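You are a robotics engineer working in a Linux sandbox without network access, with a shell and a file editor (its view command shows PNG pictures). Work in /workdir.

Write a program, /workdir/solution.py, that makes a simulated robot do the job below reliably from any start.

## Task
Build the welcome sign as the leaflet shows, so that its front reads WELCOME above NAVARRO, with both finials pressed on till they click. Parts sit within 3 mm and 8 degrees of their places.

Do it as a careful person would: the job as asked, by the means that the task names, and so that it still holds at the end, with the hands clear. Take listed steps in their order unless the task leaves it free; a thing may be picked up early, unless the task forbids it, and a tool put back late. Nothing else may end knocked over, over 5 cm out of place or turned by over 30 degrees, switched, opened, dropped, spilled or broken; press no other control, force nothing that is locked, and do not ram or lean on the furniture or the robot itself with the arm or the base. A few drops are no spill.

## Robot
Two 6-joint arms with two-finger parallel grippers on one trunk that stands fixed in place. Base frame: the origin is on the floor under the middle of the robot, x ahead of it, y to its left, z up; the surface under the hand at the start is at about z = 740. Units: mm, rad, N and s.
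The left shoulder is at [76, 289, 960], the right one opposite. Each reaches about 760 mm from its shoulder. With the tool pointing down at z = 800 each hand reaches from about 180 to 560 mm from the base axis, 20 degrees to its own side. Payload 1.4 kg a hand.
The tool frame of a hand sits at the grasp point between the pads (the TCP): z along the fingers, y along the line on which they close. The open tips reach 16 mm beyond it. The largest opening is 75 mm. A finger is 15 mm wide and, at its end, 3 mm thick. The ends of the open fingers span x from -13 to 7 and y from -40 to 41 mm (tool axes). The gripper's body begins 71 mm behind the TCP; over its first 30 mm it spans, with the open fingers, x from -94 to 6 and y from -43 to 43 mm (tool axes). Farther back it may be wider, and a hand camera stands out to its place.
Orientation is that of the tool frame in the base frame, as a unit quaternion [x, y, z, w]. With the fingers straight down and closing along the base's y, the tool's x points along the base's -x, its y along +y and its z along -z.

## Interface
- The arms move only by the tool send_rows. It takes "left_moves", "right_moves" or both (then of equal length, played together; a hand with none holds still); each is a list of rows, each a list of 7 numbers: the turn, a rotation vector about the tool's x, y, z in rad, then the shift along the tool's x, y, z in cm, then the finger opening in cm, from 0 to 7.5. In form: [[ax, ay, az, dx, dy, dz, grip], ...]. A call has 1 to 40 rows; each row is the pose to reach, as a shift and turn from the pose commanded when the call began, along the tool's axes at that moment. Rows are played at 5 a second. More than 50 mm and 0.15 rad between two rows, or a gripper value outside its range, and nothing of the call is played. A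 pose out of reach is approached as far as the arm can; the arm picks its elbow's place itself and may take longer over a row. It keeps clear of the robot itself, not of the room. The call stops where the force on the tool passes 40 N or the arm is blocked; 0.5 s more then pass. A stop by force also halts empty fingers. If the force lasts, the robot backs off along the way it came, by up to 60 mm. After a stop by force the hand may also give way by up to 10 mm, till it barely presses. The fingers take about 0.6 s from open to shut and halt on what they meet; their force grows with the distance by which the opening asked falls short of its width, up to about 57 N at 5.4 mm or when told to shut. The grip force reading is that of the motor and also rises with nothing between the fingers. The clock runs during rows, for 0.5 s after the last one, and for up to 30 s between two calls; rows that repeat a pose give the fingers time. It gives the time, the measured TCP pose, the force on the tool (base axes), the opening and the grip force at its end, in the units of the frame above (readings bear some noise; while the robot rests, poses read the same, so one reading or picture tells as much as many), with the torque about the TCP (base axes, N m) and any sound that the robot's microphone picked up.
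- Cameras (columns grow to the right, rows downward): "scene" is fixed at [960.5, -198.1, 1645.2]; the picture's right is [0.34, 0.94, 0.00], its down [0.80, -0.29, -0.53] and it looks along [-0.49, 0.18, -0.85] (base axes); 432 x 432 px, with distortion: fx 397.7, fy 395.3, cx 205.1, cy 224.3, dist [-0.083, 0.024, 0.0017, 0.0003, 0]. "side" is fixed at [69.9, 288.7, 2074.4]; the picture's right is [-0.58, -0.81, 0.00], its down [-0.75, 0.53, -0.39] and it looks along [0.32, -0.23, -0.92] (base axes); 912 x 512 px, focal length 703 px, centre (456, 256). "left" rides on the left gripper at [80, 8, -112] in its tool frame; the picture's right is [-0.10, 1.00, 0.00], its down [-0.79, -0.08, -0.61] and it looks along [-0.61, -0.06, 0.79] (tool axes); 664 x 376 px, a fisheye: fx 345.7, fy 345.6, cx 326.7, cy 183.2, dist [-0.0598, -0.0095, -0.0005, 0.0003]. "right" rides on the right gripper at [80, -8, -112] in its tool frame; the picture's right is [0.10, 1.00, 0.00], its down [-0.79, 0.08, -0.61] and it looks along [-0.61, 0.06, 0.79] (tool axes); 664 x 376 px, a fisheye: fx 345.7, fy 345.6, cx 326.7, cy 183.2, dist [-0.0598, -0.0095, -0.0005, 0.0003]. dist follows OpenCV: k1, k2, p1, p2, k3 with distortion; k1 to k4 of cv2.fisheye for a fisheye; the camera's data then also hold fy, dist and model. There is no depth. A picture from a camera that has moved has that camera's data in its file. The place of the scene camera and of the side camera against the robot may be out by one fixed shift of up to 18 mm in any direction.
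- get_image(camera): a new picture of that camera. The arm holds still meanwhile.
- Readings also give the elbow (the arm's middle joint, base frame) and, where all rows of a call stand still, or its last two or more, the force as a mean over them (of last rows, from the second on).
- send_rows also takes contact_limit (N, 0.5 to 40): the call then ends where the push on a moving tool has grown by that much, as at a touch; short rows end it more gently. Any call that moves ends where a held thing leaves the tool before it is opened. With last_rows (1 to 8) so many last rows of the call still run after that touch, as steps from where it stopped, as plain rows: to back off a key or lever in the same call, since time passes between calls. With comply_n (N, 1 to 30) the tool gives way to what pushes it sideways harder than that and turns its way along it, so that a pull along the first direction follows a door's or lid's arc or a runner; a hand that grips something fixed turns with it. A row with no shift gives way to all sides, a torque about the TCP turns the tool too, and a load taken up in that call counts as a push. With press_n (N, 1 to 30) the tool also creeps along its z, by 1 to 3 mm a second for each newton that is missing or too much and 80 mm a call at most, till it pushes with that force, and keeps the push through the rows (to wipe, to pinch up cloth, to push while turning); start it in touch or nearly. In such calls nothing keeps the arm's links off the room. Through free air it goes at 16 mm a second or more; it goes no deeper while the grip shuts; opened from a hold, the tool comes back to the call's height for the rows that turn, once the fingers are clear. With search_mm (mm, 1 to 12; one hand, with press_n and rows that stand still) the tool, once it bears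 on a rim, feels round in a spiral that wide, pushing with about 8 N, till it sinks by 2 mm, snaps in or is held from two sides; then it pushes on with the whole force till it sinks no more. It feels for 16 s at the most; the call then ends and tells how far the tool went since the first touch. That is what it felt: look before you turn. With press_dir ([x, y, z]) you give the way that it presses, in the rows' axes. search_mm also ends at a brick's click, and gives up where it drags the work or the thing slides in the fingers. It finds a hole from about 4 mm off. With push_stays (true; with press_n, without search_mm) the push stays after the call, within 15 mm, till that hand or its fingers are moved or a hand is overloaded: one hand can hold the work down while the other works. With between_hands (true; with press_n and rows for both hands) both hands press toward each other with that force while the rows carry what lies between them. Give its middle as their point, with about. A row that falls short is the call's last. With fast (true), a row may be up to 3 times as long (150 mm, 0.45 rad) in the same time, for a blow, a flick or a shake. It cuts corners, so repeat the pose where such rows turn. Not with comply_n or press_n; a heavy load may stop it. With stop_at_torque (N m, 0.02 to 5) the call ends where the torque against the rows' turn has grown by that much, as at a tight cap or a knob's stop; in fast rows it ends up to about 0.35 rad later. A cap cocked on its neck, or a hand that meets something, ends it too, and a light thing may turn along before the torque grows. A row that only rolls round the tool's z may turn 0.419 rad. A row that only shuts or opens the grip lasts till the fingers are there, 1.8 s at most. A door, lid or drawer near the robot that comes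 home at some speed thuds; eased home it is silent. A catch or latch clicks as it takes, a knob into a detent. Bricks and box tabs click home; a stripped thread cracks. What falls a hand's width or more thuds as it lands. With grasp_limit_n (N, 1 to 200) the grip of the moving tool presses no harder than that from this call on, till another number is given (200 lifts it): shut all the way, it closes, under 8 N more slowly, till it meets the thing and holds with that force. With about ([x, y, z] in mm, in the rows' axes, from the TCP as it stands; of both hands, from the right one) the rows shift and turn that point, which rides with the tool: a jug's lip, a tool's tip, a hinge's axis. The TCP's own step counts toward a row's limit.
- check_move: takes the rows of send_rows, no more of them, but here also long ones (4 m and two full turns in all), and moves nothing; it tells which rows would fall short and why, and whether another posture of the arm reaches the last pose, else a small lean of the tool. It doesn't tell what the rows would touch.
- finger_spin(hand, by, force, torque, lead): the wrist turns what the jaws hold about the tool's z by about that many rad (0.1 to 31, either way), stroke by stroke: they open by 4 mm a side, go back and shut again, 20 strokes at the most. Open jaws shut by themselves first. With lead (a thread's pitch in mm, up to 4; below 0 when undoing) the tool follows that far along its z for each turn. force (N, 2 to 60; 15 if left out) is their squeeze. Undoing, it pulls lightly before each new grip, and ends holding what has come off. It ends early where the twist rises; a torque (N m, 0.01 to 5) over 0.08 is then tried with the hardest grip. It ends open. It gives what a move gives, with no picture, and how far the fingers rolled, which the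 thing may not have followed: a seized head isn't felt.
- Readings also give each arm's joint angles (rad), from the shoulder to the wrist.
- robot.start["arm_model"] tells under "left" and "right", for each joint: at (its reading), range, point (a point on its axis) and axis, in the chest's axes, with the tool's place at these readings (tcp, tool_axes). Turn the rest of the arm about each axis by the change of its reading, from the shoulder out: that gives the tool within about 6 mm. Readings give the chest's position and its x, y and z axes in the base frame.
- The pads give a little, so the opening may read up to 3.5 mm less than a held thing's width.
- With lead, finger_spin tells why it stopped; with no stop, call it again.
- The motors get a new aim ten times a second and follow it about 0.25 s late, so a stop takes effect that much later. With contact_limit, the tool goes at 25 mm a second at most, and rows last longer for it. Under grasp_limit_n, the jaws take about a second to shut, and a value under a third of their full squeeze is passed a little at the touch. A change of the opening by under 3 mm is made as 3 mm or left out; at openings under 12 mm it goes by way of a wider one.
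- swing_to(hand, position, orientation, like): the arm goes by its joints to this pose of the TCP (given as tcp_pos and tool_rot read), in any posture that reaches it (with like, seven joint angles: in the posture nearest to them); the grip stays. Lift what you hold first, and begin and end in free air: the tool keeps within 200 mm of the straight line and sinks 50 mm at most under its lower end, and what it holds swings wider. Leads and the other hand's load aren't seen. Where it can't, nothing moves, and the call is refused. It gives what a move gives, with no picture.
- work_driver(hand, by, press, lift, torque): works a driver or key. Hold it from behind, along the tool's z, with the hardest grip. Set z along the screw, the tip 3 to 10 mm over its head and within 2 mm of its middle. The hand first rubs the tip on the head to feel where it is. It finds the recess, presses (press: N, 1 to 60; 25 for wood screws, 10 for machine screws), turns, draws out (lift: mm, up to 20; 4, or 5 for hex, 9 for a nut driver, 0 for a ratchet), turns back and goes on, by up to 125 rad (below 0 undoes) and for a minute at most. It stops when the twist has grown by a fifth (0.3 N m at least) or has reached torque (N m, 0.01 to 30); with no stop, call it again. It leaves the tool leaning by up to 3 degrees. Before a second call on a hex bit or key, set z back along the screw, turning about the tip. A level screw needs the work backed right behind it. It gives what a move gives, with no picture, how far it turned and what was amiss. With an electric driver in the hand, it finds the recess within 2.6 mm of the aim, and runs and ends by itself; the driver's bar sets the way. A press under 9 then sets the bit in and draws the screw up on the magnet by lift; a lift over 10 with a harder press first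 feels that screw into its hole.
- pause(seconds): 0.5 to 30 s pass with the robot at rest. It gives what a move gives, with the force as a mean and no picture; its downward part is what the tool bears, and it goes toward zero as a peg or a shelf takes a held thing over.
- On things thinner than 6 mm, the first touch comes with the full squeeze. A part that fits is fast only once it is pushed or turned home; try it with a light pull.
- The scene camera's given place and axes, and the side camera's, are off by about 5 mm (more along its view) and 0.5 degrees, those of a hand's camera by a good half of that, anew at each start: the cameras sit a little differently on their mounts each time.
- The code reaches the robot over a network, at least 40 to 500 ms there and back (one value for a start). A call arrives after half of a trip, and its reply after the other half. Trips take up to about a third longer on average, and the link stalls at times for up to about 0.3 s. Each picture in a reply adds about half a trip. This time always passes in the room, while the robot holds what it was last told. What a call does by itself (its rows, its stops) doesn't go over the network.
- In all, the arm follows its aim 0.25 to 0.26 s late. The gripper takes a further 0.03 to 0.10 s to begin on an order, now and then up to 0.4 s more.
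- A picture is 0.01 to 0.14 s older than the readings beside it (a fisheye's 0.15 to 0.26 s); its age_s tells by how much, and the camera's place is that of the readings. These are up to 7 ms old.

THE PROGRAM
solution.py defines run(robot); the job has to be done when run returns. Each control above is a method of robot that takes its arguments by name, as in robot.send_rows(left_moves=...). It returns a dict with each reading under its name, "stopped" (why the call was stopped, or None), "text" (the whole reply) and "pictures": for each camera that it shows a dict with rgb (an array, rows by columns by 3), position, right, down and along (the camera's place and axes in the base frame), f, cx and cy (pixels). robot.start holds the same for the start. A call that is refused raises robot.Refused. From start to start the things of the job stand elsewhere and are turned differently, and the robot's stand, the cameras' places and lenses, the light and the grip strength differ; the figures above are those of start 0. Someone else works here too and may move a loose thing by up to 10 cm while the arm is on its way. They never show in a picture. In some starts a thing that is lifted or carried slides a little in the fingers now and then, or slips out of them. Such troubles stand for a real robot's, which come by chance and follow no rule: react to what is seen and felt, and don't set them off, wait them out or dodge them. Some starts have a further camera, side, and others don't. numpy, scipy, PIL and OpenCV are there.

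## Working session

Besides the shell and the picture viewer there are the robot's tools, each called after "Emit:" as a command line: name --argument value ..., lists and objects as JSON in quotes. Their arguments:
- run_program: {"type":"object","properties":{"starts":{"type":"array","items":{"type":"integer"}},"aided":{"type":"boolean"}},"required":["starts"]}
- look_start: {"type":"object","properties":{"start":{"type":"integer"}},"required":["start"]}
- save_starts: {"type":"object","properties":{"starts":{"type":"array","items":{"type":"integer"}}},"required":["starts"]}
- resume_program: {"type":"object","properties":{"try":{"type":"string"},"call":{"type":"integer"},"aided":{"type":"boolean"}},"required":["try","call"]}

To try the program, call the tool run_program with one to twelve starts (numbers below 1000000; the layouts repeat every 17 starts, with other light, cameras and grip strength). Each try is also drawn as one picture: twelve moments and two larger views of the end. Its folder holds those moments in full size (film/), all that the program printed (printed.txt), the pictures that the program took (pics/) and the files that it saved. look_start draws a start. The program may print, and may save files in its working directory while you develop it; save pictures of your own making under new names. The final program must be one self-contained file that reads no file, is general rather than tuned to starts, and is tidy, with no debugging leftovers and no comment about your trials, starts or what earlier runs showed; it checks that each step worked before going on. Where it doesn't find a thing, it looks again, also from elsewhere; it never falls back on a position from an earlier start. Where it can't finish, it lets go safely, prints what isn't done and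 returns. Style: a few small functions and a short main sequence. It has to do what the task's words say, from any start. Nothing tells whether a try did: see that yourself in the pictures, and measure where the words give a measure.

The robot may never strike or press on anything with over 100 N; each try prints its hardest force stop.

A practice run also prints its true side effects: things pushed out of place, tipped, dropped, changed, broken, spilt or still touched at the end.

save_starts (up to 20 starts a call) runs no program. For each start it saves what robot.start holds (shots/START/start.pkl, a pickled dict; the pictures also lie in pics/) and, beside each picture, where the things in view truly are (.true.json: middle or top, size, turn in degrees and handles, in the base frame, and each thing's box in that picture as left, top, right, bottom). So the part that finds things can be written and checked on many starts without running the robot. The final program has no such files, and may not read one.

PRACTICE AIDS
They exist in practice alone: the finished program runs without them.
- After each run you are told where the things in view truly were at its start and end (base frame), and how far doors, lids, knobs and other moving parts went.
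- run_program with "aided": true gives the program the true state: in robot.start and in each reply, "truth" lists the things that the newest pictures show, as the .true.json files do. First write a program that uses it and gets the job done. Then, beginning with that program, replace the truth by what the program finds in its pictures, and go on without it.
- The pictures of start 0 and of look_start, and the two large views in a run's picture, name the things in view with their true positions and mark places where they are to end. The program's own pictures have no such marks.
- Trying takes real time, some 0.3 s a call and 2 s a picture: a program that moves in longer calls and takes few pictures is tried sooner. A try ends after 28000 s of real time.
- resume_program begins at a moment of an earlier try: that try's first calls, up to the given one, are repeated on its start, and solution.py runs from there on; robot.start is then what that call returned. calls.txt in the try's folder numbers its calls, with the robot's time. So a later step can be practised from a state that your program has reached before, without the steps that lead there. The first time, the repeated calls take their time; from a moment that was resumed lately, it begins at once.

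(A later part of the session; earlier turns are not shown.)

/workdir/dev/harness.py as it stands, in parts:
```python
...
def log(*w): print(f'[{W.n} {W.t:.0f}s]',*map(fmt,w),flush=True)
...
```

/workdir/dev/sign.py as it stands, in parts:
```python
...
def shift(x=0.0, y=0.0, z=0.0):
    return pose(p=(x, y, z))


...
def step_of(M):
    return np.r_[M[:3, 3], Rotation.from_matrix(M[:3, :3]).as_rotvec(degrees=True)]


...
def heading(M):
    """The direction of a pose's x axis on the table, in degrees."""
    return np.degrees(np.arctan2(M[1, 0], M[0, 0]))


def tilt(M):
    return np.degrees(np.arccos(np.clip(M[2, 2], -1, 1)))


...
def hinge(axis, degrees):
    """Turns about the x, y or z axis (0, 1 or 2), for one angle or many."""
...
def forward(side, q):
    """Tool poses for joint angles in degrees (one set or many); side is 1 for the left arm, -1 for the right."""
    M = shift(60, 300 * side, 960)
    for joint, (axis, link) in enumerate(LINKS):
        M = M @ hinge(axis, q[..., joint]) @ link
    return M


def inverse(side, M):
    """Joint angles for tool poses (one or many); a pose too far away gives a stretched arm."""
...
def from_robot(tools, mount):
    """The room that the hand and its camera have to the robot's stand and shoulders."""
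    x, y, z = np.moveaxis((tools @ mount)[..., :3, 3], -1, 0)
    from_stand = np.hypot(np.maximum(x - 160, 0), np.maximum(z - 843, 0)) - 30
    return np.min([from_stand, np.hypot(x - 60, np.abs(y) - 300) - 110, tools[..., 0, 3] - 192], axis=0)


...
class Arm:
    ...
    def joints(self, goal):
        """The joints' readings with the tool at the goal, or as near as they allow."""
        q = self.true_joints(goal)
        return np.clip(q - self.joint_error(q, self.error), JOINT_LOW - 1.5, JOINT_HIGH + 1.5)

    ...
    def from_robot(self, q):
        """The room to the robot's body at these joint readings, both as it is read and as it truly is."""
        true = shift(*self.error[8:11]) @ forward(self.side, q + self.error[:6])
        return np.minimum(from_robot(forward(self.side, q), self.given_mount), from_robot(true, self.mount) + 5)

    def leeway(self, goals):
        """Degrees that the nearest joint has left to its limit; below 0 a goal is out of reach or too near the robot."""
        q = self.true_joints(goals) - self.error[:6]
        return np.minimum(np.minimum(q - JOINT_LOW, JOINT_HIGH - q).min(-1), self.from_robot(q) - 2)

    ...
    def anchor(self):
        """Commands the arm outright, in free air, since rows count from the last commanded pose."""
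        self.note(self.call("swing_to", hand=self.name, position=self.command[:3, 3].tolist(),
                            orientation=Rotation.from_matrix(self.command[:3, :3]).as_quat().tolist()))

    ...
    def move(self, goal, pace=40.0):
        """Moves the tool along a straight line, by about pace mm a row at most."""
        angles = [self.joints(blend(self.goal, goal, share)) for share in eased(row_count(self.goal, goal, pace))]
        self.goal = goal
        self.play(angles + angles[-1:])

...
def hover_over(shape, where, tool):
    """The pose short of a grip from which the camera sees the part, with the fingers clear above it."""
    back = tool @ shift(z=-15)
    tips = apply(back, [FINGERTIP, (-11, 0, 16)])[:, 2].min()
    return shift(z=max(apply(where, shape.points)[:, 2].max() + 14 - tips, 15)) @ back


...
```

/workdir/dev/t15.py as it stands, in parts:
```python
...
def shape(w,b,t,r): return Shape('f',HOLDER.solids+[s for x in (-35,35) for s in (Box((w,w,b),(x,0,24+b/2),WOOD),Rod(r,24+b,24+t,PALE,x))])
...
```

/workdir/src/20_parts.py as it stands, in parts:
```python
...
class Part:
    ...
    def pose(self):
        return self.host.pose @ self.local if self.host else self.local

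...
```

View /workdir/tmp/a.png

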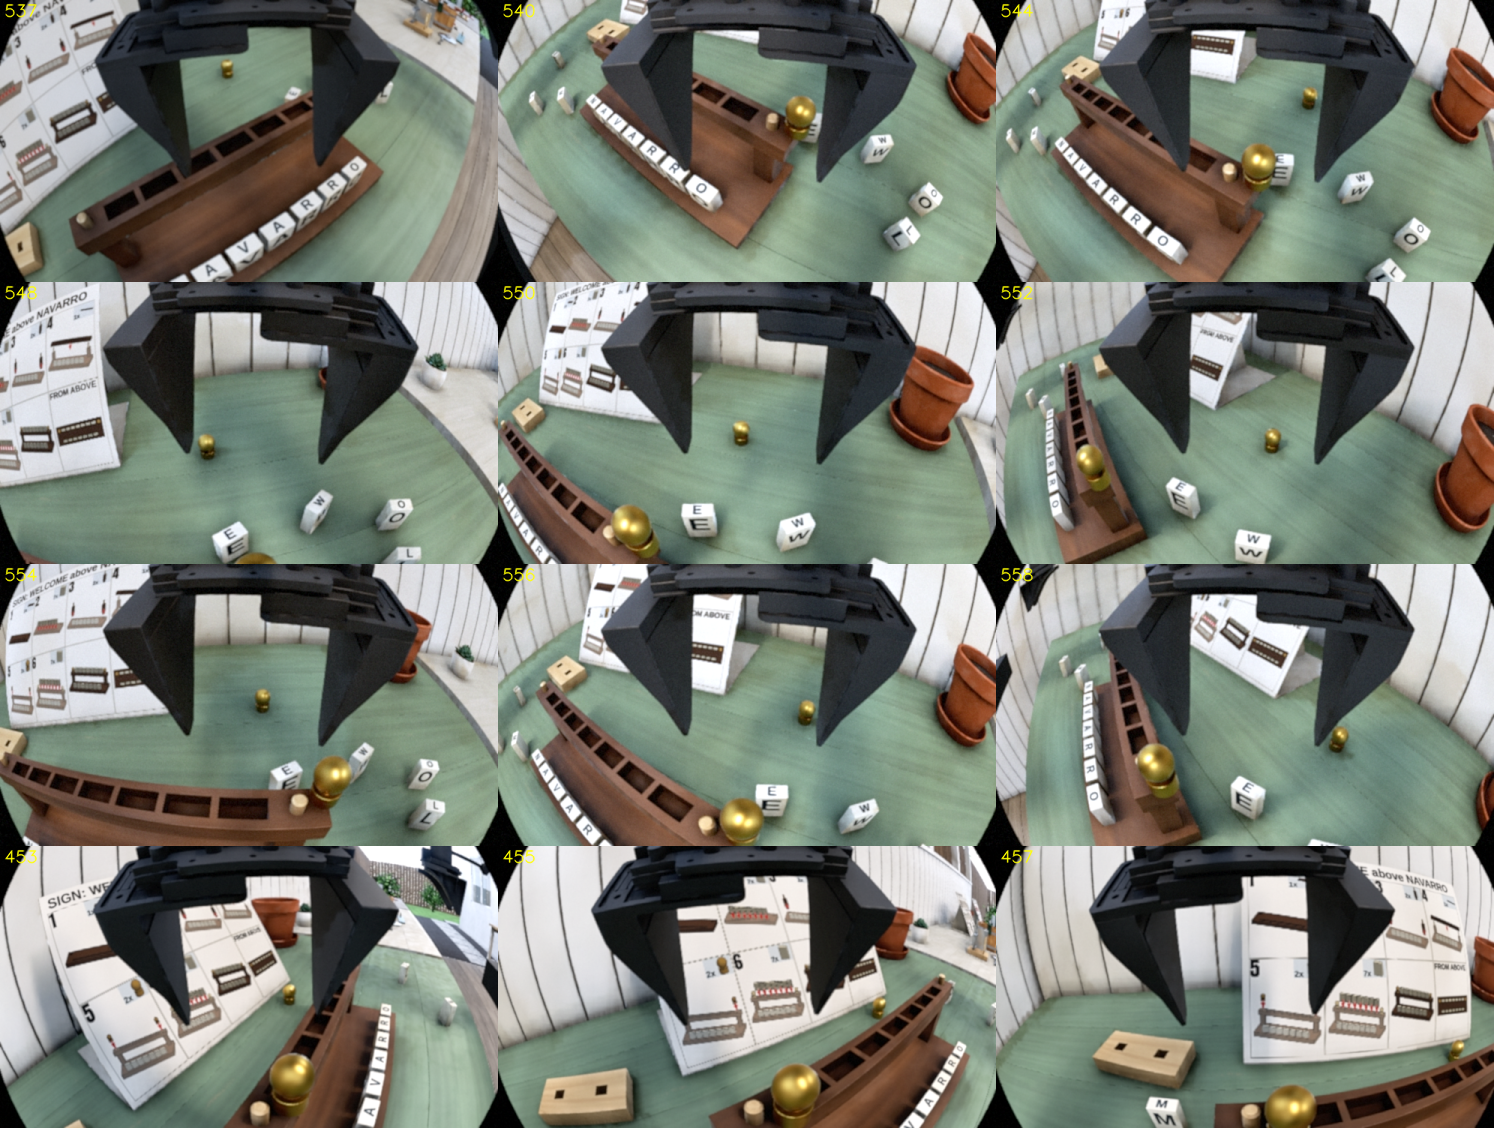

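```bash
cd /workdir/dev; sed -n '/^\[410 858s\] take/,/^\[43[0-9] .*gripped/p' ../runs/035_start44/log.txt | grep -v "TROUBLE\|sight base\|== adv" | sed 's/send_rows stopped=None {.left hand out of reach, approached as far as the arm can.: //' | cut -c1-150; for s in 41 42; do grep -m1 -A14 "DEV DROP \(post\|letter R\)" ../runs/035_start$s/log.txt | grep "DROP\|found" ; grep "^\[[0-9 s]*\] \(take\|found\)" ../runs/035_start$s/log.txt | tail -1;  done; cat > t50.py <<'E'
from harness import *
sign.log=lambda *a:None
def pts(arm,q):
    M=shift(60,300*arm.side,960); out=[]
    for j,(axis,link) in enumerate(LINKS):
        M=M@hinge(axis,q[j])@link; out.append(M[:3,3].round().astype(int).tolist())
    return out[1:],(M@arm.given_mount)[:3,3].round()
for run,cks in (('035_start44',(410,417,420,423,426,429)),('029_start21',(1152,))):
  for ck in cks:
    try: sc=pickle.load(open(f'/workdir/runs/{run}/s{ck:04d}.pkl','rb'))[1]
    except Exception as e: print(ck,'none'); continue
    l=[l for l in open(f'/workdir/runs/{run}/log.txt') if l.startswith(f'[{ck} ') and 'take' in l][0]
    lean=float(l.split('lean')[1].split()[0]); arm=sc.arms['right' in l]
    xyz=np.array(l.split('[')[2].split(']')[0].split(),float); part=min(sc.parts,key=lambda p:np.linalg.norm(p.pose[:3,3]-xyz))
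    for h in HOLDS[part.shape]:
        for t in part.shape.turns:
            st=part.pose@t; tool=st@h.grip
            if abs(180-tilt(tool)-lean)<.02 and abs((heading(st)-float(l.split('/')[1])+180)%360-180)<.2 and abs(tilt(st)-float(l.split('/')[2].split()[0]))<.2 and arm.leeway(tool)>0:
                hv=hover_over(part.shape,st,tool); q=arm.joints(hv); print(run,ck,q.round(),*pts(arm,q),round(float(arm.from_robot(q))))
E
python3 t50.py
```

```text
[410 858s] take post left [360.8  95.1 752.4]/76.0/90.1 lean 37.65 final False
[412] "row 32 (row 32: the arm would meet the robot's body; short by 13.0 mm and 0.087 rad)"}
[413] "row 1 (row 1: the arm would meet the robot's body; short by 3.0 mm and 0.0 rad)"}
[414] "row 2 (row 2: the arm would meet the robot's body; short by 8.0 mm and 0.0 rad)"}
[416 879s] take post left [360.8  95.1 752.4]/76.0/90.1 lean 30.15 final False
[417] "row 29 (row 29: the arm would meet the robot's body; short by 4.0 mm and 0.035 rad)"}
[419 895s] take post left [360.8  95.1 752.4]/76.0/90.1 lean 40.15 final False
[420] "row 22 (row 22: the arm would meet the robot's body; short by 5.0 mm and 0.052 rad)"}
[422 908s] take post left [360.8  95.1 752.4]/76.0/90.1 lean 30.15 final False
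[423] "row 25 (row 25: the arm would meet the robot's body; short by 15.0 mm and 0.14 rad)"}
[425 922s] take post left [360.8  95.1 752.4]/76.0/90.1 lean 20.15 final False
[426] "row 25 (row 25: the arm would meet the robot's body; short by 9.0 mm and 0.087 rad)"}
[428 936s] take post left [360.8  95.1 752.4]/76.0/90.1 lean 22.65 final False
[430 949s]    settled [-1.9   2.63 -3.3 ] [-0.14 -0.29  0.    0.01 -0.07 -0.26]
[431 952s]    settled [-0.78  0.22 -1.19] [-0.08 -0.2   0.53 -0.53 -0.27 -0.16]
[432 952s]    sight post [-1.86 -6.01  1.9  -3.34 -0.13  2.31] 0.50 105
[433 955s]    at grip [-0.88 -0.7   1.48  0.07  0.03  0.21]
[434 957s]    gripped 23.20 [-0.83 -0.4   0.97  0.09  0.05  0.08]
[282 614s] DEV DROP post [595.1 335.  775.6]/-4.7/0.3
[309 664s] found post [647.7 220.1 751.3]/-16.8/89.9 0.77
[635 1223s] found post [647.6 222.6 751.6]/-17.1/90.6 0.82
[214 421s] DEV DROP letter R [428.4 -32.4 926.1]/-87.9/12.3
[235 458s] found letter [750.3  18.6 748.3]/-10.9/90.0 0.71
[543 959s] found letter [750.7  21.2 748.1]/-9.9/90.0 0.72
035_start44 410 [-69.  24. 145.   1.  36. 103.] [[106, 182, 1202], [145, 82, 974], [149, 70, 901], [149, 70, 901], [283, 91, 794]] [281.  87. 932.] 91
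417 none
420 none
423 none
426 none
429 none
029_start21 1152 [ 57.  16. 142.  41. -25. -48.] [[110, -223, 1214], [191, -99, 1009], [178, -120, 939], [178, -120, 939], [220, -235, 819]] [ 228. -245.  956.] 28
```

```bash
cd /workdir; cat > solution.py <<'E'
import sys; sys.path.insert(0,'/workdir/dev')
from harness import *
def run(robot):
    arms=[Arm(robot,'left',1),Arm(robot,'right',-1)]
    for a in arms: a.anchor(); a.move(a.rest)
    rng=np.random.default_rng(1); R=[]
    for a in arms:
        Q=rng.uniform(JOINT_LOW,JOINT_HIGH,(400000,6)); T=forward(a.side,Q)
        wrist=T[:,:3,3]-REACH*T[:,:3,2]-CRANK*T[:,:3,0]
        ok=(T[:,2,2]<-.2)&(T[:,2,3]>745)&(T[:,2,3]<960)&(from_robot(T,a.given_mount)>2)&(wrist[:,0]<230)&((T@a.given_mount)[:,2,3]>760)&(np.abs(T[:,1,3])<560)
        for q in Q[ok][:350]:
            q0=inverse(a.side,a.command); up=inverse(a.side,shift(z=max(0,1000-forward(a.side,q)[2,3]))@forward(a.side,q))
            path=[q0+(up-q0)*t for t in np.linspace(0,1,9)[1:]]+[up+(q-up)*t for t in np.linspace(0,1,5)[1:]]
            steps=[step_of(inv(a.command)@forward(a.side,p)) for p in path]
            rows=[[*np.radians(s[3:]).tolist(),*(s[:3]/10).tolist(),4.0] for s in steps]
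            try: r=robot.check_move(**{a.name+'_moves':rows}); txt=r['text']
            except robot.Refused as e: txt='REFUSED '+str(e)
            R.append((a.side,q,txt))
    pickle.dump(R,open('probe.pkl','wb'))
    for t in list({t[:60]:t for _,_,t in R}.values())[:3]: print(t[:400])
E
```

```text
(no output)
```

Emit:
run_program --starts '[4]'

```text
start 4: the program ran to its end; ended at 66 s after 704 calls; force stops 0; side effects: none; picture: runs/036_start4/film.png
truly, at the start (base frame, mm): sign base middle [425.0, -18.0, 753.0], turned -93.0 degrees; sign post middle [585.0, 338.0, 808.0], turned -86.0 degrees; sign post middle [590.0, 268.0, 808.0], turned -86.0 degrees; letter rail middle [297.0, -21.0, 751.0], turned -94.0 degrees; letter block middle [304.0, -343.0, 763.0], turned -89.0 degrees; letter block middle [485.0, 238.0, 763.0], turned -127.0 degrees; letter block middle [225.0, -257.0, 763.0], turned -74.0 degrees; letter block middle [380.0, 276.0, 763.0], turned -86.0 degrees; letter block middle [557.0, -255.0, 763.0], turned -88.0 degrees; letter block middle [440.0, 224.0, 763.0], turned -78.0 degrees; letter block middle [430.0, -245.0, 763.0], turned -109.0 degrees; letter block middle [426.0, 348.0, 763.0], turned -118.0 degrees; letter block middle [479.0, -278.0, 763.0], turned -80.0 degrees; letter block middle [271.0, 289.0, 763.0], turned -83.0 degrees; letter block middle [554.0, 184.0, 763.0], turned -67.0 degrees; letter block middle [445.0, -329.0, 763.0], turned -94.0 degrees
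truly, at the end (base frame, mm): sign base middle [425.0, -18.0, 753.0], turned -93.0 degrees; sign post middle [585.0, 338.0, 808.0], turned -86.0 degrees; sign post middle [590.0, 268.0, 808.0], turned -86.0 degrees; letter rail middle [297.0, -21.0, 751.0], turned -94.0 degrees; letter block middle [304.0, -343.0, 763.0], turned -89.0 degrees; letter block middle [485.0, 238.0, 763.0], turned -127.0 degrees; letter block middle [225.0, -257.0, 763.0], turned -74.0 degrees; letter block middle [380.0, 276.0, 763.0], turned -86.0 degrees; letter block middle [557.0, -255.0, 763.0], turned -88.0 degrees; letter block middle [440.0, 224.0, 763.0], turned -78.0 degrees; letter block middle [430.0, -245.0, 763.0], turned -109.0 degrees; letter block middle [426.0, 348.0, 763.0], turned -118.0 degrees; letter block middle [479.0, -278.0, 763.0], turned -80.0 degrees; letter block middle [271.0, 289.0, 763.0], turned -83.0 degrees; letter block middle [554.0, 184.0, 763.0], turned -67.0 degrees; letter block middle [445.0, -329.0, 763.0], turned -94.0 degrees
left hand would fall short: row 8, 9, 10, 11, 12 (row 8: joint 6 at its end (1 is at the shoulder); short by 11.0 mm and 1.117 rad; no clear posture reaches the last pose from here; it does with the tool turned by [0.035, 0.244, 0.105] rad about the base axes)
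every row is in reach
left hand would fall short: row 7, 8, 12 (row 7: joint 4 at its end (1 is at the shoulder); short by 13.0 mm and 0.227 rad; no clear posture reaches the last pose from here; it does with the tool turned by [0.052, 0.349, 0.384] rad about the base axes)
```

```bash
cd /workdir; wc -l src/*.py; cat dev/build.sh; cat src/10_geometry.py src/20_parts.py
```

```text
  148 src/10_geometry.py
  224 src/20_parts.py
  233 src/30_vision.py
   39 src/33_read.py
  157 src/35_find.py
  169 src/40_arm.py
  103 src/45_calibrate.py
  272 src/50_scene.py
  210 src/60_plan.py
  274 src/70_moves.py
  138 src/80_main.py
 1967 total
#!/bin/bash
cd /workdir/src; python3 - <<'PY'
import glob
open('/workdir/dev/sign.py','w').write('\n\n'.join(open(f).read().strip('\n')+'\n' for f in sorted(glob.glob('[0-9]*.py'))))
PY
python3 /workdir/dev/final.py
"""Builds the welcome sign: WELCOME on the rail above NAVARRO on the base.

The arms first calibrate themselves on the sign's base. Every part is then found by fitting
its edges in the hand cameras, before it is taken, while it is held and after it is let go.
Lengths are in mm, poses are 4 x 4 matrices in the robot's base frame.
"""
import contextlib
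import copy
import functools
import itertools

import cv2
import numpy as np
from scipy.optimize import least_squares, linear_sum_assignment
from scipy.spatial.transform import Rotation

cv2.setNumThreads(1)

TABLE = 740.0
DICE = np.random.default_rng(0)


class Trouble(Exception):
    """A step did not work out, and is worth another try."""


class Stuck(Exception):
    """The job cannot be taken further."""


def log(*words):
    pass


# ---------------------------------------------------------------- poses

def pose(R=np.eye(3), p=(0, 0, 0)):
    M = np.eye(4)
    M[:3, :3], M[:3, 3] = R, p
    return M


def shift(x=0.0, y=0.0, z=0.0):
    return pose(p=(x, y, z))


def turn(x=0.0, y=0.0, z=0.0):
    """A turn given as a rotation vector in degrees."""
    return pose(cv2.Rodrigues(np.radians([x, y, z]))[0])


def nudge(step):
    """The pose for a shift (mm) and a rotation vector (degrees)."""
    return shift(*step[:3]) @ turn(*step[3:6])


def step_of(M):
    return np.r_[M[:3, 3], Rotation.from_matrix(M[:3, :3]).as_rotvec(degrees=True)]


def inv(M):
    return np.linalg.inv(M)


def apply(M, points):
    return np.asarray(points, float) @ M[:3, :3].T + M[:3, 3]


def unit(v):
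    return v / np.maximum(np.linalg.norm(v, axis=-1, keepdims=True), 1e-9)


def heading(M):
    """The direction of a pose's x axis on the table, in degrees."""
    return np.degrees(np.arctan2(M[1, 0], M[0, 0]))


def tilt(M):
    return np.degrees(np.arccos(np.clip(M[2, 2], -1, 1)))


def level(M, z):
    """The pose set upright at a height."""
    return shift(*M[:2, 3], z) @ turn(z=heading(M))


def blend(A, B, t):
    """The pose a share t of the straight way from A to B."""
    spin = step_of(inv(A) @ B)[3:] * t
    return pose((A @ turn(*spin))[:3, :3], A[:3, 3] + (B[:3, 3] - A[:3, 3]) * t)


def aim(position, yaw=0.0, lean=0.0):
    """A tool pose that points down and leans outward, toward the direction yaw."""
    return shift(*position) @ turn(z=yaw) @ turn(y=180 - lean)


def ramp(x, low, high):
    return np.clip((x - low) / (high - low), 0, 1)


# ---------------------------------------------------------------- kinematics

UPPER_ARM, FOREARM, FOREARM_BEND = 264.0, np.hypot(245, 60), np.degrees(np.arctan2(60, 245))
WRIST, REACH, CRANK = 74.0, 166.2, 44.0
JOINT_LOW = np.array([-110, -85, FOREARM_BEND + 14, -86, -85, -115])
JOINT_HIGH = np.array([110, 115, 170, 86, 85, 115])


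def hinge(axis, degrees):
    """Turns about the x, y or z axis (0, 1 or 2), for one angle or many."""
    i, j, angle = (axis + 1) % 3, (axis + 2) % 3, np.radians(degrees)
    M = np.zeros(np.shape(angle) + (4, 4))
    M[..., i, i] = M[..., j, j] = np.cos(angle)
    M[..., j, i], M[..., i, j], M[..., axis, axis], M[..., 3, 3] = np.sin(angle), -np.sin(angle), 1, 1
    return M


LINKS = ((2, shift(20)), (1, shift(z=UPPER_ARM) @ turn(y=-90)), (1, shift(245, 0, 60)), (1, shift(WRIST)),
         (2, np.eye(4)), (0, shift(REACH, 0, -CRANK) @ turn(y=90)))


def forward(side, q):
    """Tool poses for joint angles in degrees (one set or many); side is 1 for the left arm, -1 for the right."""
    M = shift(60, 300 * side, 960)
    for joint, (axis, link) in enumerate(LINKS):
        M = M @ hinge(axis, q[..., joint]) @ link
    return M


def inverse(side, M):
    """Joint angles for tool poses (one or many); a pose too far away gives a stretched arm."""
    x, y, z, p = (M[..., :3, i] for i in range(4))
    wx, wy, wz = np.moveaxis(p - REACH * z - CRANK * x - [60, 300 * side, 960], -1, 0)
    swing = np.arctan2(wy, wx)
    out = np.stack([np.cos(swing), np.sin(swing), 0 * swing], -1)
    across = np.cross([0, 0, 1], out)
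    yaw = np.arcsin(np.clip((z * across).sum(-1), -1, 1))
    pitch = np.arctan2(-z[..., 2], (z * out).sum(-1))
    up = out * np.sin(pitch)[..., None] + np.cos(pitch)[..., None] * [0, 0, 1]
    roll = np.arctan2((y * up).sum(-1), -(x * up).sum(-1))
    r, h = np.hypot(wx, wy) - 20 - WRIST * np.cos(pitch), wz + WRIST * np.sin(pitch)
    bend = np.arccos(np.clip((r * r + h * h - UPPER_ARM ** 2 - FOREARM ** 2) / (2 * UPPER_ARM * FOREARM), -1, 1))
    lift = np.arctan2(r, h) - np.arctan2(FOREARM * np.sin(bend), UPPER_ARM + FOREARM * np.cos(bend))
    elbow = bend + np.radians(FOREARM_BEND)
    return np.degrees(np.stack([swing, lift, elbow, pitch - lift - elbow + np.pi / 2, yaw, roll], -1))


# ---------------------------------------------------------------- the parts

OUTLINE, CREASE, HOLE = range(3)
COLOURS = WHITE, WOOD, PALE, BRASS, GREEN, BLACK = range(6)
PITCH, SLOT, SLOT_DEPTH, POST_X, ROW_Y = 38.0, (32.8, 16.8), 12.0, 150.0, 34.0
TENON, SHOULDER, POST_TOP, PIN, PIN_END = 15.0, 81.0, 116.0, 4.9, 13.0
BALL, BALL_Z, COLLAR, COLLAR_Z = 12.2, 25.0, 10.8, 12.0
FINGER = ((16, -2, 3), (0, -15, 5.7), (-11, -22, 7.6), (-45, -45, 23), (-72, -70, 36))  # z, back edge's x, thickness


def edge_rows(points, along, inward, kind, colour):
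    """Edge samples as rows: point, direction, way into the face beside it, kind, colour of that face."""
    rows = np.empty((len(points), 11))
    rows[:, :3], rows[:, 3:6], rows[:, 6:9], rows[:, 9], rows[:, 10] = points, along, inward, kind, colour
    return rows


def line(a, b, inward, kind, colour, gap=3.0):
    a, b = np.array(a, float), np.array(b, float)
    length = np.linalg.norm(b - a)
    share = np.linspace(1.5 / length, 1 - 1.5 / length, int(np.clip(length / gap, 3, 45)))
    return edge_rows(a + share[:, None] * (b - a), (b - a) / length, inward, kind, colour)


def circle(count):
    angle = np.arange(count) * 2 * np.pi / count
    return np.c_[np.cos(angle), np.sin(angle), 0 * angle], np.c_[-np.sin(angle), np.cos(angle), 0 * angle]


def skin(centre, half, gap):
    """Points on the surface of a box."""
    grid = np.array(list(itertools.product(*(np.linspace(-1, 1, int(2 * h / gap) + 2) for h in half))))
    return centre + grid[np.abs(grid).max(1) == 1] * half


def outside(beyond):
    """The distance from a solid, given how far points lie beyond its faces along each axis; below 0 within it."""
    return np.linalg.norm(np.maximum(beyond, 0), axis=-1) + np.minimum(beyond.max(-1), 0)


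class Box:
    def __init__(self, size, centre, colour):
        self.half, self.centre, self.colour = np.array(size) / 2, np.array(centre, float), colour
        self.points = skin(self.centre, self.half, 14)

    def distances(self, points):
        return outside(np.abs(points - self.centre) - self.half)

    def edges(self, eye):
        rows = []
        for (i, j), si, sj in itertools.product(((0, 1), (0, 2), (1, 2)), (-1, 1), (-1, 1)):
            one, other, along = np.eye(3)[i] * si, np.eye(3)[j] * sj, np.eye(3)[3 - i - j] * self.half
            middle = self.centre + (one + other) * self.half
            facing = unit(eye - middle) @ np.c_[one, other]
            if facing.max() > 0 and not 0 < facing.min() < 0.08:
                inward = -other if facing[0] > facing[1] else -one
                rows.append(line(middle - along, middle + along, inward, int(facing.min() > 0), self.colour))
        return np.vstack(rows)


class Rod:
    """A cylinder along z."""

    def __init__(self, radius, low, high, colour):
        self.radius, self.colour = radius, colour
        self.half = np.array([0.7 * radius, 0.7 * radius, (high - low) / 2])
        self.centre = np.array([0, 0, (low + high) / 2])
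        self.points = np.vstack([circle(8)[0] * radius + [0, 0, z] for z in np.linspace(low, high, 3)])

    def distances(self, points):
        x, y, z = np.moveaxis(points - self.centre, -1, 0)
        return outside(np.stack([np.hypot(x, y) - self.radius, np.abs(z) - self.half[2]], -1))

    def edges(self, eye):
        eye, up = eye - self.centre, self.half * [0, 0, 1]
        out, along = circle(20)
        near = (unit(eye - out * self.radius) * out).sum(1)
        rows = []
        for end in (-up, up):
            cap_seen = (eye - end) @ end > 0
            keep = (near < -0.2) if cap_seen else (near > 0.2)
            inward = -out[keep] if cap_seen else -unit(end)
            rows.append(edge_rows(self.centre + end + out[keep] * self.radius, along[keep], inward, OUTLINE, self.colour))
        spread = np.arccos(min(self.radius / max(np.hypot(*eye[:2]), 1e-6), 1))
        for angle in np.arctan2(eye[1], eye[0]) + np.array([-spread, spread]):
            rim = np.array([np.cos(angle), np.sin(angle), 0]) * self.radius
            rows.append(line(self.centre + rim - up, self.centre + rim + up, -unit(rim), OUTLINE, self.colour, 2))
        return np.vstack(rows)


class Ball:
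    def __init__(self, radius, z, colour):
        self.radius, self.colour = radius, colour
        self.half, self.centre = np.full(3, 0.62 * radius), np.array([0, 0, z])
        self.points = self.centre + unit(skin(0, np.ones(3), 2)) * radius

    def distances(self, points):
        return np.linalg.norm(points - self.centre, axis=-1) - self.radius

    def edges(self, eye):
        way = unit(eye - self.centre)
        first = unit(np.cross(way, [0.3, 0.5, 0.8]))
        out, along = (v @ np.array([first, np.cross(way, first), way]) for v in circle(48))
        return edge_rows(self.centre + out * self.radius, along, -out, OUTLINE, self.colour)[out[:, 2] > -0.33]


def square_hole(x, y, size):
    corners = np.array([(-1, -1, 0), (1, -1, 0), (1, 1, 0), (-1, 1, 0)]) * [*size, 0] / 2 + [x, y, 0]
    return np.vstack([line(a, b, unit((a + b) / 2 - [x, y, 0]), HOLE, WOOD)
                      for a, b in zip(corners, np.roll(corners, -1, 0))])


def round_hole(x, radius):
    out, along = circle(16)
    return edge_rows(out * radius + [x, 0, 0], along, out, HOLE, WOOD)


class Shape:
    """A part's solids and the holes in its top. x runs along the rows, y to the sign's back, z up.

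    A picture of the part shows at least the share least of its edges.
    """

    def __init__(self, name, solids, holes=(), symmetry=1, least=0.58):
        self.name, self.solids, self.holes, self.least = name, solids, list(holes), least
        self.points = np.vstack([solid.points for solid in solids])
        self.turns = np.array([turn(z=360 * i / symmetry) for i in range(symmetry)])

    def edges(self, eye):
        return np.vstack([solid.edges(eye) for solid in self.solids] + (self.holes if eye[2] > 0 else []))


class Fingers:
    """The outer edges and the ends of the wide open fingers, in the tool frame."""
    solids = []

    def edges(self, eye):
        rows = []
        for s in (-1, 1):
            end, knee, root = np.array([(6.5, 40.5, 15), (6.7, 45, -11.3), (7.1, 50.8, -26)]) * [1, s, 1]
            rows += [line(end, knee, [0, -s, 0], OUTLINE, BLACK, 1.5), line(knee, root, [0, -s, 0], OUTLINE, BLACK, 1.5),
                     edge_rows(np.tile([6.5, 38.3 * s, 16], (4, 1)), [0, 1, 0], [0, 0, -1], OUTLINE, BLACK)]
        return np.vstack(rows)


BASE = Shape("base", [Box((344, 116, 24), (0, 0, -12), WOOD)],
             [square_hole(PITCH * i, -ROW_Y, SLOT) for i in range(-3, 4)]
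             + [square_hole(x, ROW_Y, (16.4, 16.4)) for x in (-POST_X, POST_X)])
RAIL = Shape("rail", [Box((344, 32, 22), (0, 0, -11), WOOD)],
             [square_hole(PITCH * i, 0, SLOT) for i in range(-3, 4)] + [round_hole(x, 5.5) for x in (-POST_X, POST_X)], 2)
BLOCK = Shape("letter", [Box((31.8, 15.8, 45.8), (0, 0, 23), WHITE)])
POST = Shape("post", [Box((23.7, 23.7, SHOULDER - TENON), (0, 0, (SHOULDER + TENON) / 2), WOOD),
                      Box((15.6, 15.6, TENON), (0, 0, TENON / 2), WOOD), Rod(PIN, SHOULDER, POST_TOP, PALE)], symmetry=4, least=0.6)
FINIAL = Shape("finial", [Ball(BALL, BALL_Z, BRASS), Rod(COLLAR, 0, COLLAR_Z, BRASS)], symmetry=24, least=0.48)
HOLDER = Shape("holder", [Box((140, 70, 24), (0, 0, 12), PALE)])


class Part:
    """A part and where it is: on its own, or against the part or the arm that holds it."""

    def __init__(self, shape, where, scores=None):
        self.shape, self.scores, self.letter, self.pressed, self.support = shape, scores, "", False, 0
        self.put(where)

    def put(self, where, host=None):
        self.host, self.local = host, inv(host.pose) @ where if host else where

    @property
    def pose(self):
        return self.host.pose @ self.local if self.host else self.local

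    @property
    def middle(self):
        return apply(self.pose, middle_of(self.shape))

    def along_with(self, shape, where):
        """The part as it would stand if the one of that shape, in which it may sit, stood at this pose."""
        rider = copy.copy(self)
        if isinstance(self.host, Part):
            rider.host = Part(shape, where) if self.host.shape.name == shape.name else self.host.along_with(shape, where)
        return rider

    def __str__(self):
        return f"{self.shape.name} {self.letter}".strip()


def middle_of(shape):
    return shape.solids[0].centre if shape.solids else np.zeros(3)


def blocked(points, eye, parts):
    """Which of the points are hidden from the eye by these parts."""
    hidden = np.zeros(len(points), bool)
    for part in parts:
        into = inv(part.pose)
        start, way = apply(into, eye), (points - eye) @ into[:3, :3].T + 1e-9
        for solid in part.shape.solids:
            ends = (solid.centre - start + np.array([[[-1]], [[1]]]) * (solid.half - 0.3)) / way
            enter, leave = ends.min(0).max(1), ends.max(0).min(1)
            hidden |= (enter < leave) & (enter < 1) & (leave > 0)
    return hidden


def distances(points, part):
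    """How far each of the points lies outside a part."""
    local = apply(inv(part.pose), points)
    return np.min([solid.distances(local) for solid in part.shape.solids], axis=0)


def together(host, riders):
    """The shape of a part along with others that sit squarely in it."""
    solids = list(host.shape.solids)
    for part in riders:
        for solid in map(copy.copy, part.shape.solids):
            solid.centre = solid.centre + (inv(host.pose) @ part.pose)[:3, 3]
            solids.append(solid)
    holes = [hole for hole in host.shape.holes if all(distances(apply(host.pose, hole[:, :3]), part).min() > 3 for part in riders)]
    return Shape(host.shape.name, solids, holes, least=0.52) if riders else host.shape


def resting(shape, facing=np.eye(4)):
    """The pose of a part that rests on the origin, turned that way."""
    points = apply(facing, shape.points)
    return shift(*-(points.min(0) + points.max(0))[:2] / 2, -points[:, 2].min()) @ facing
```

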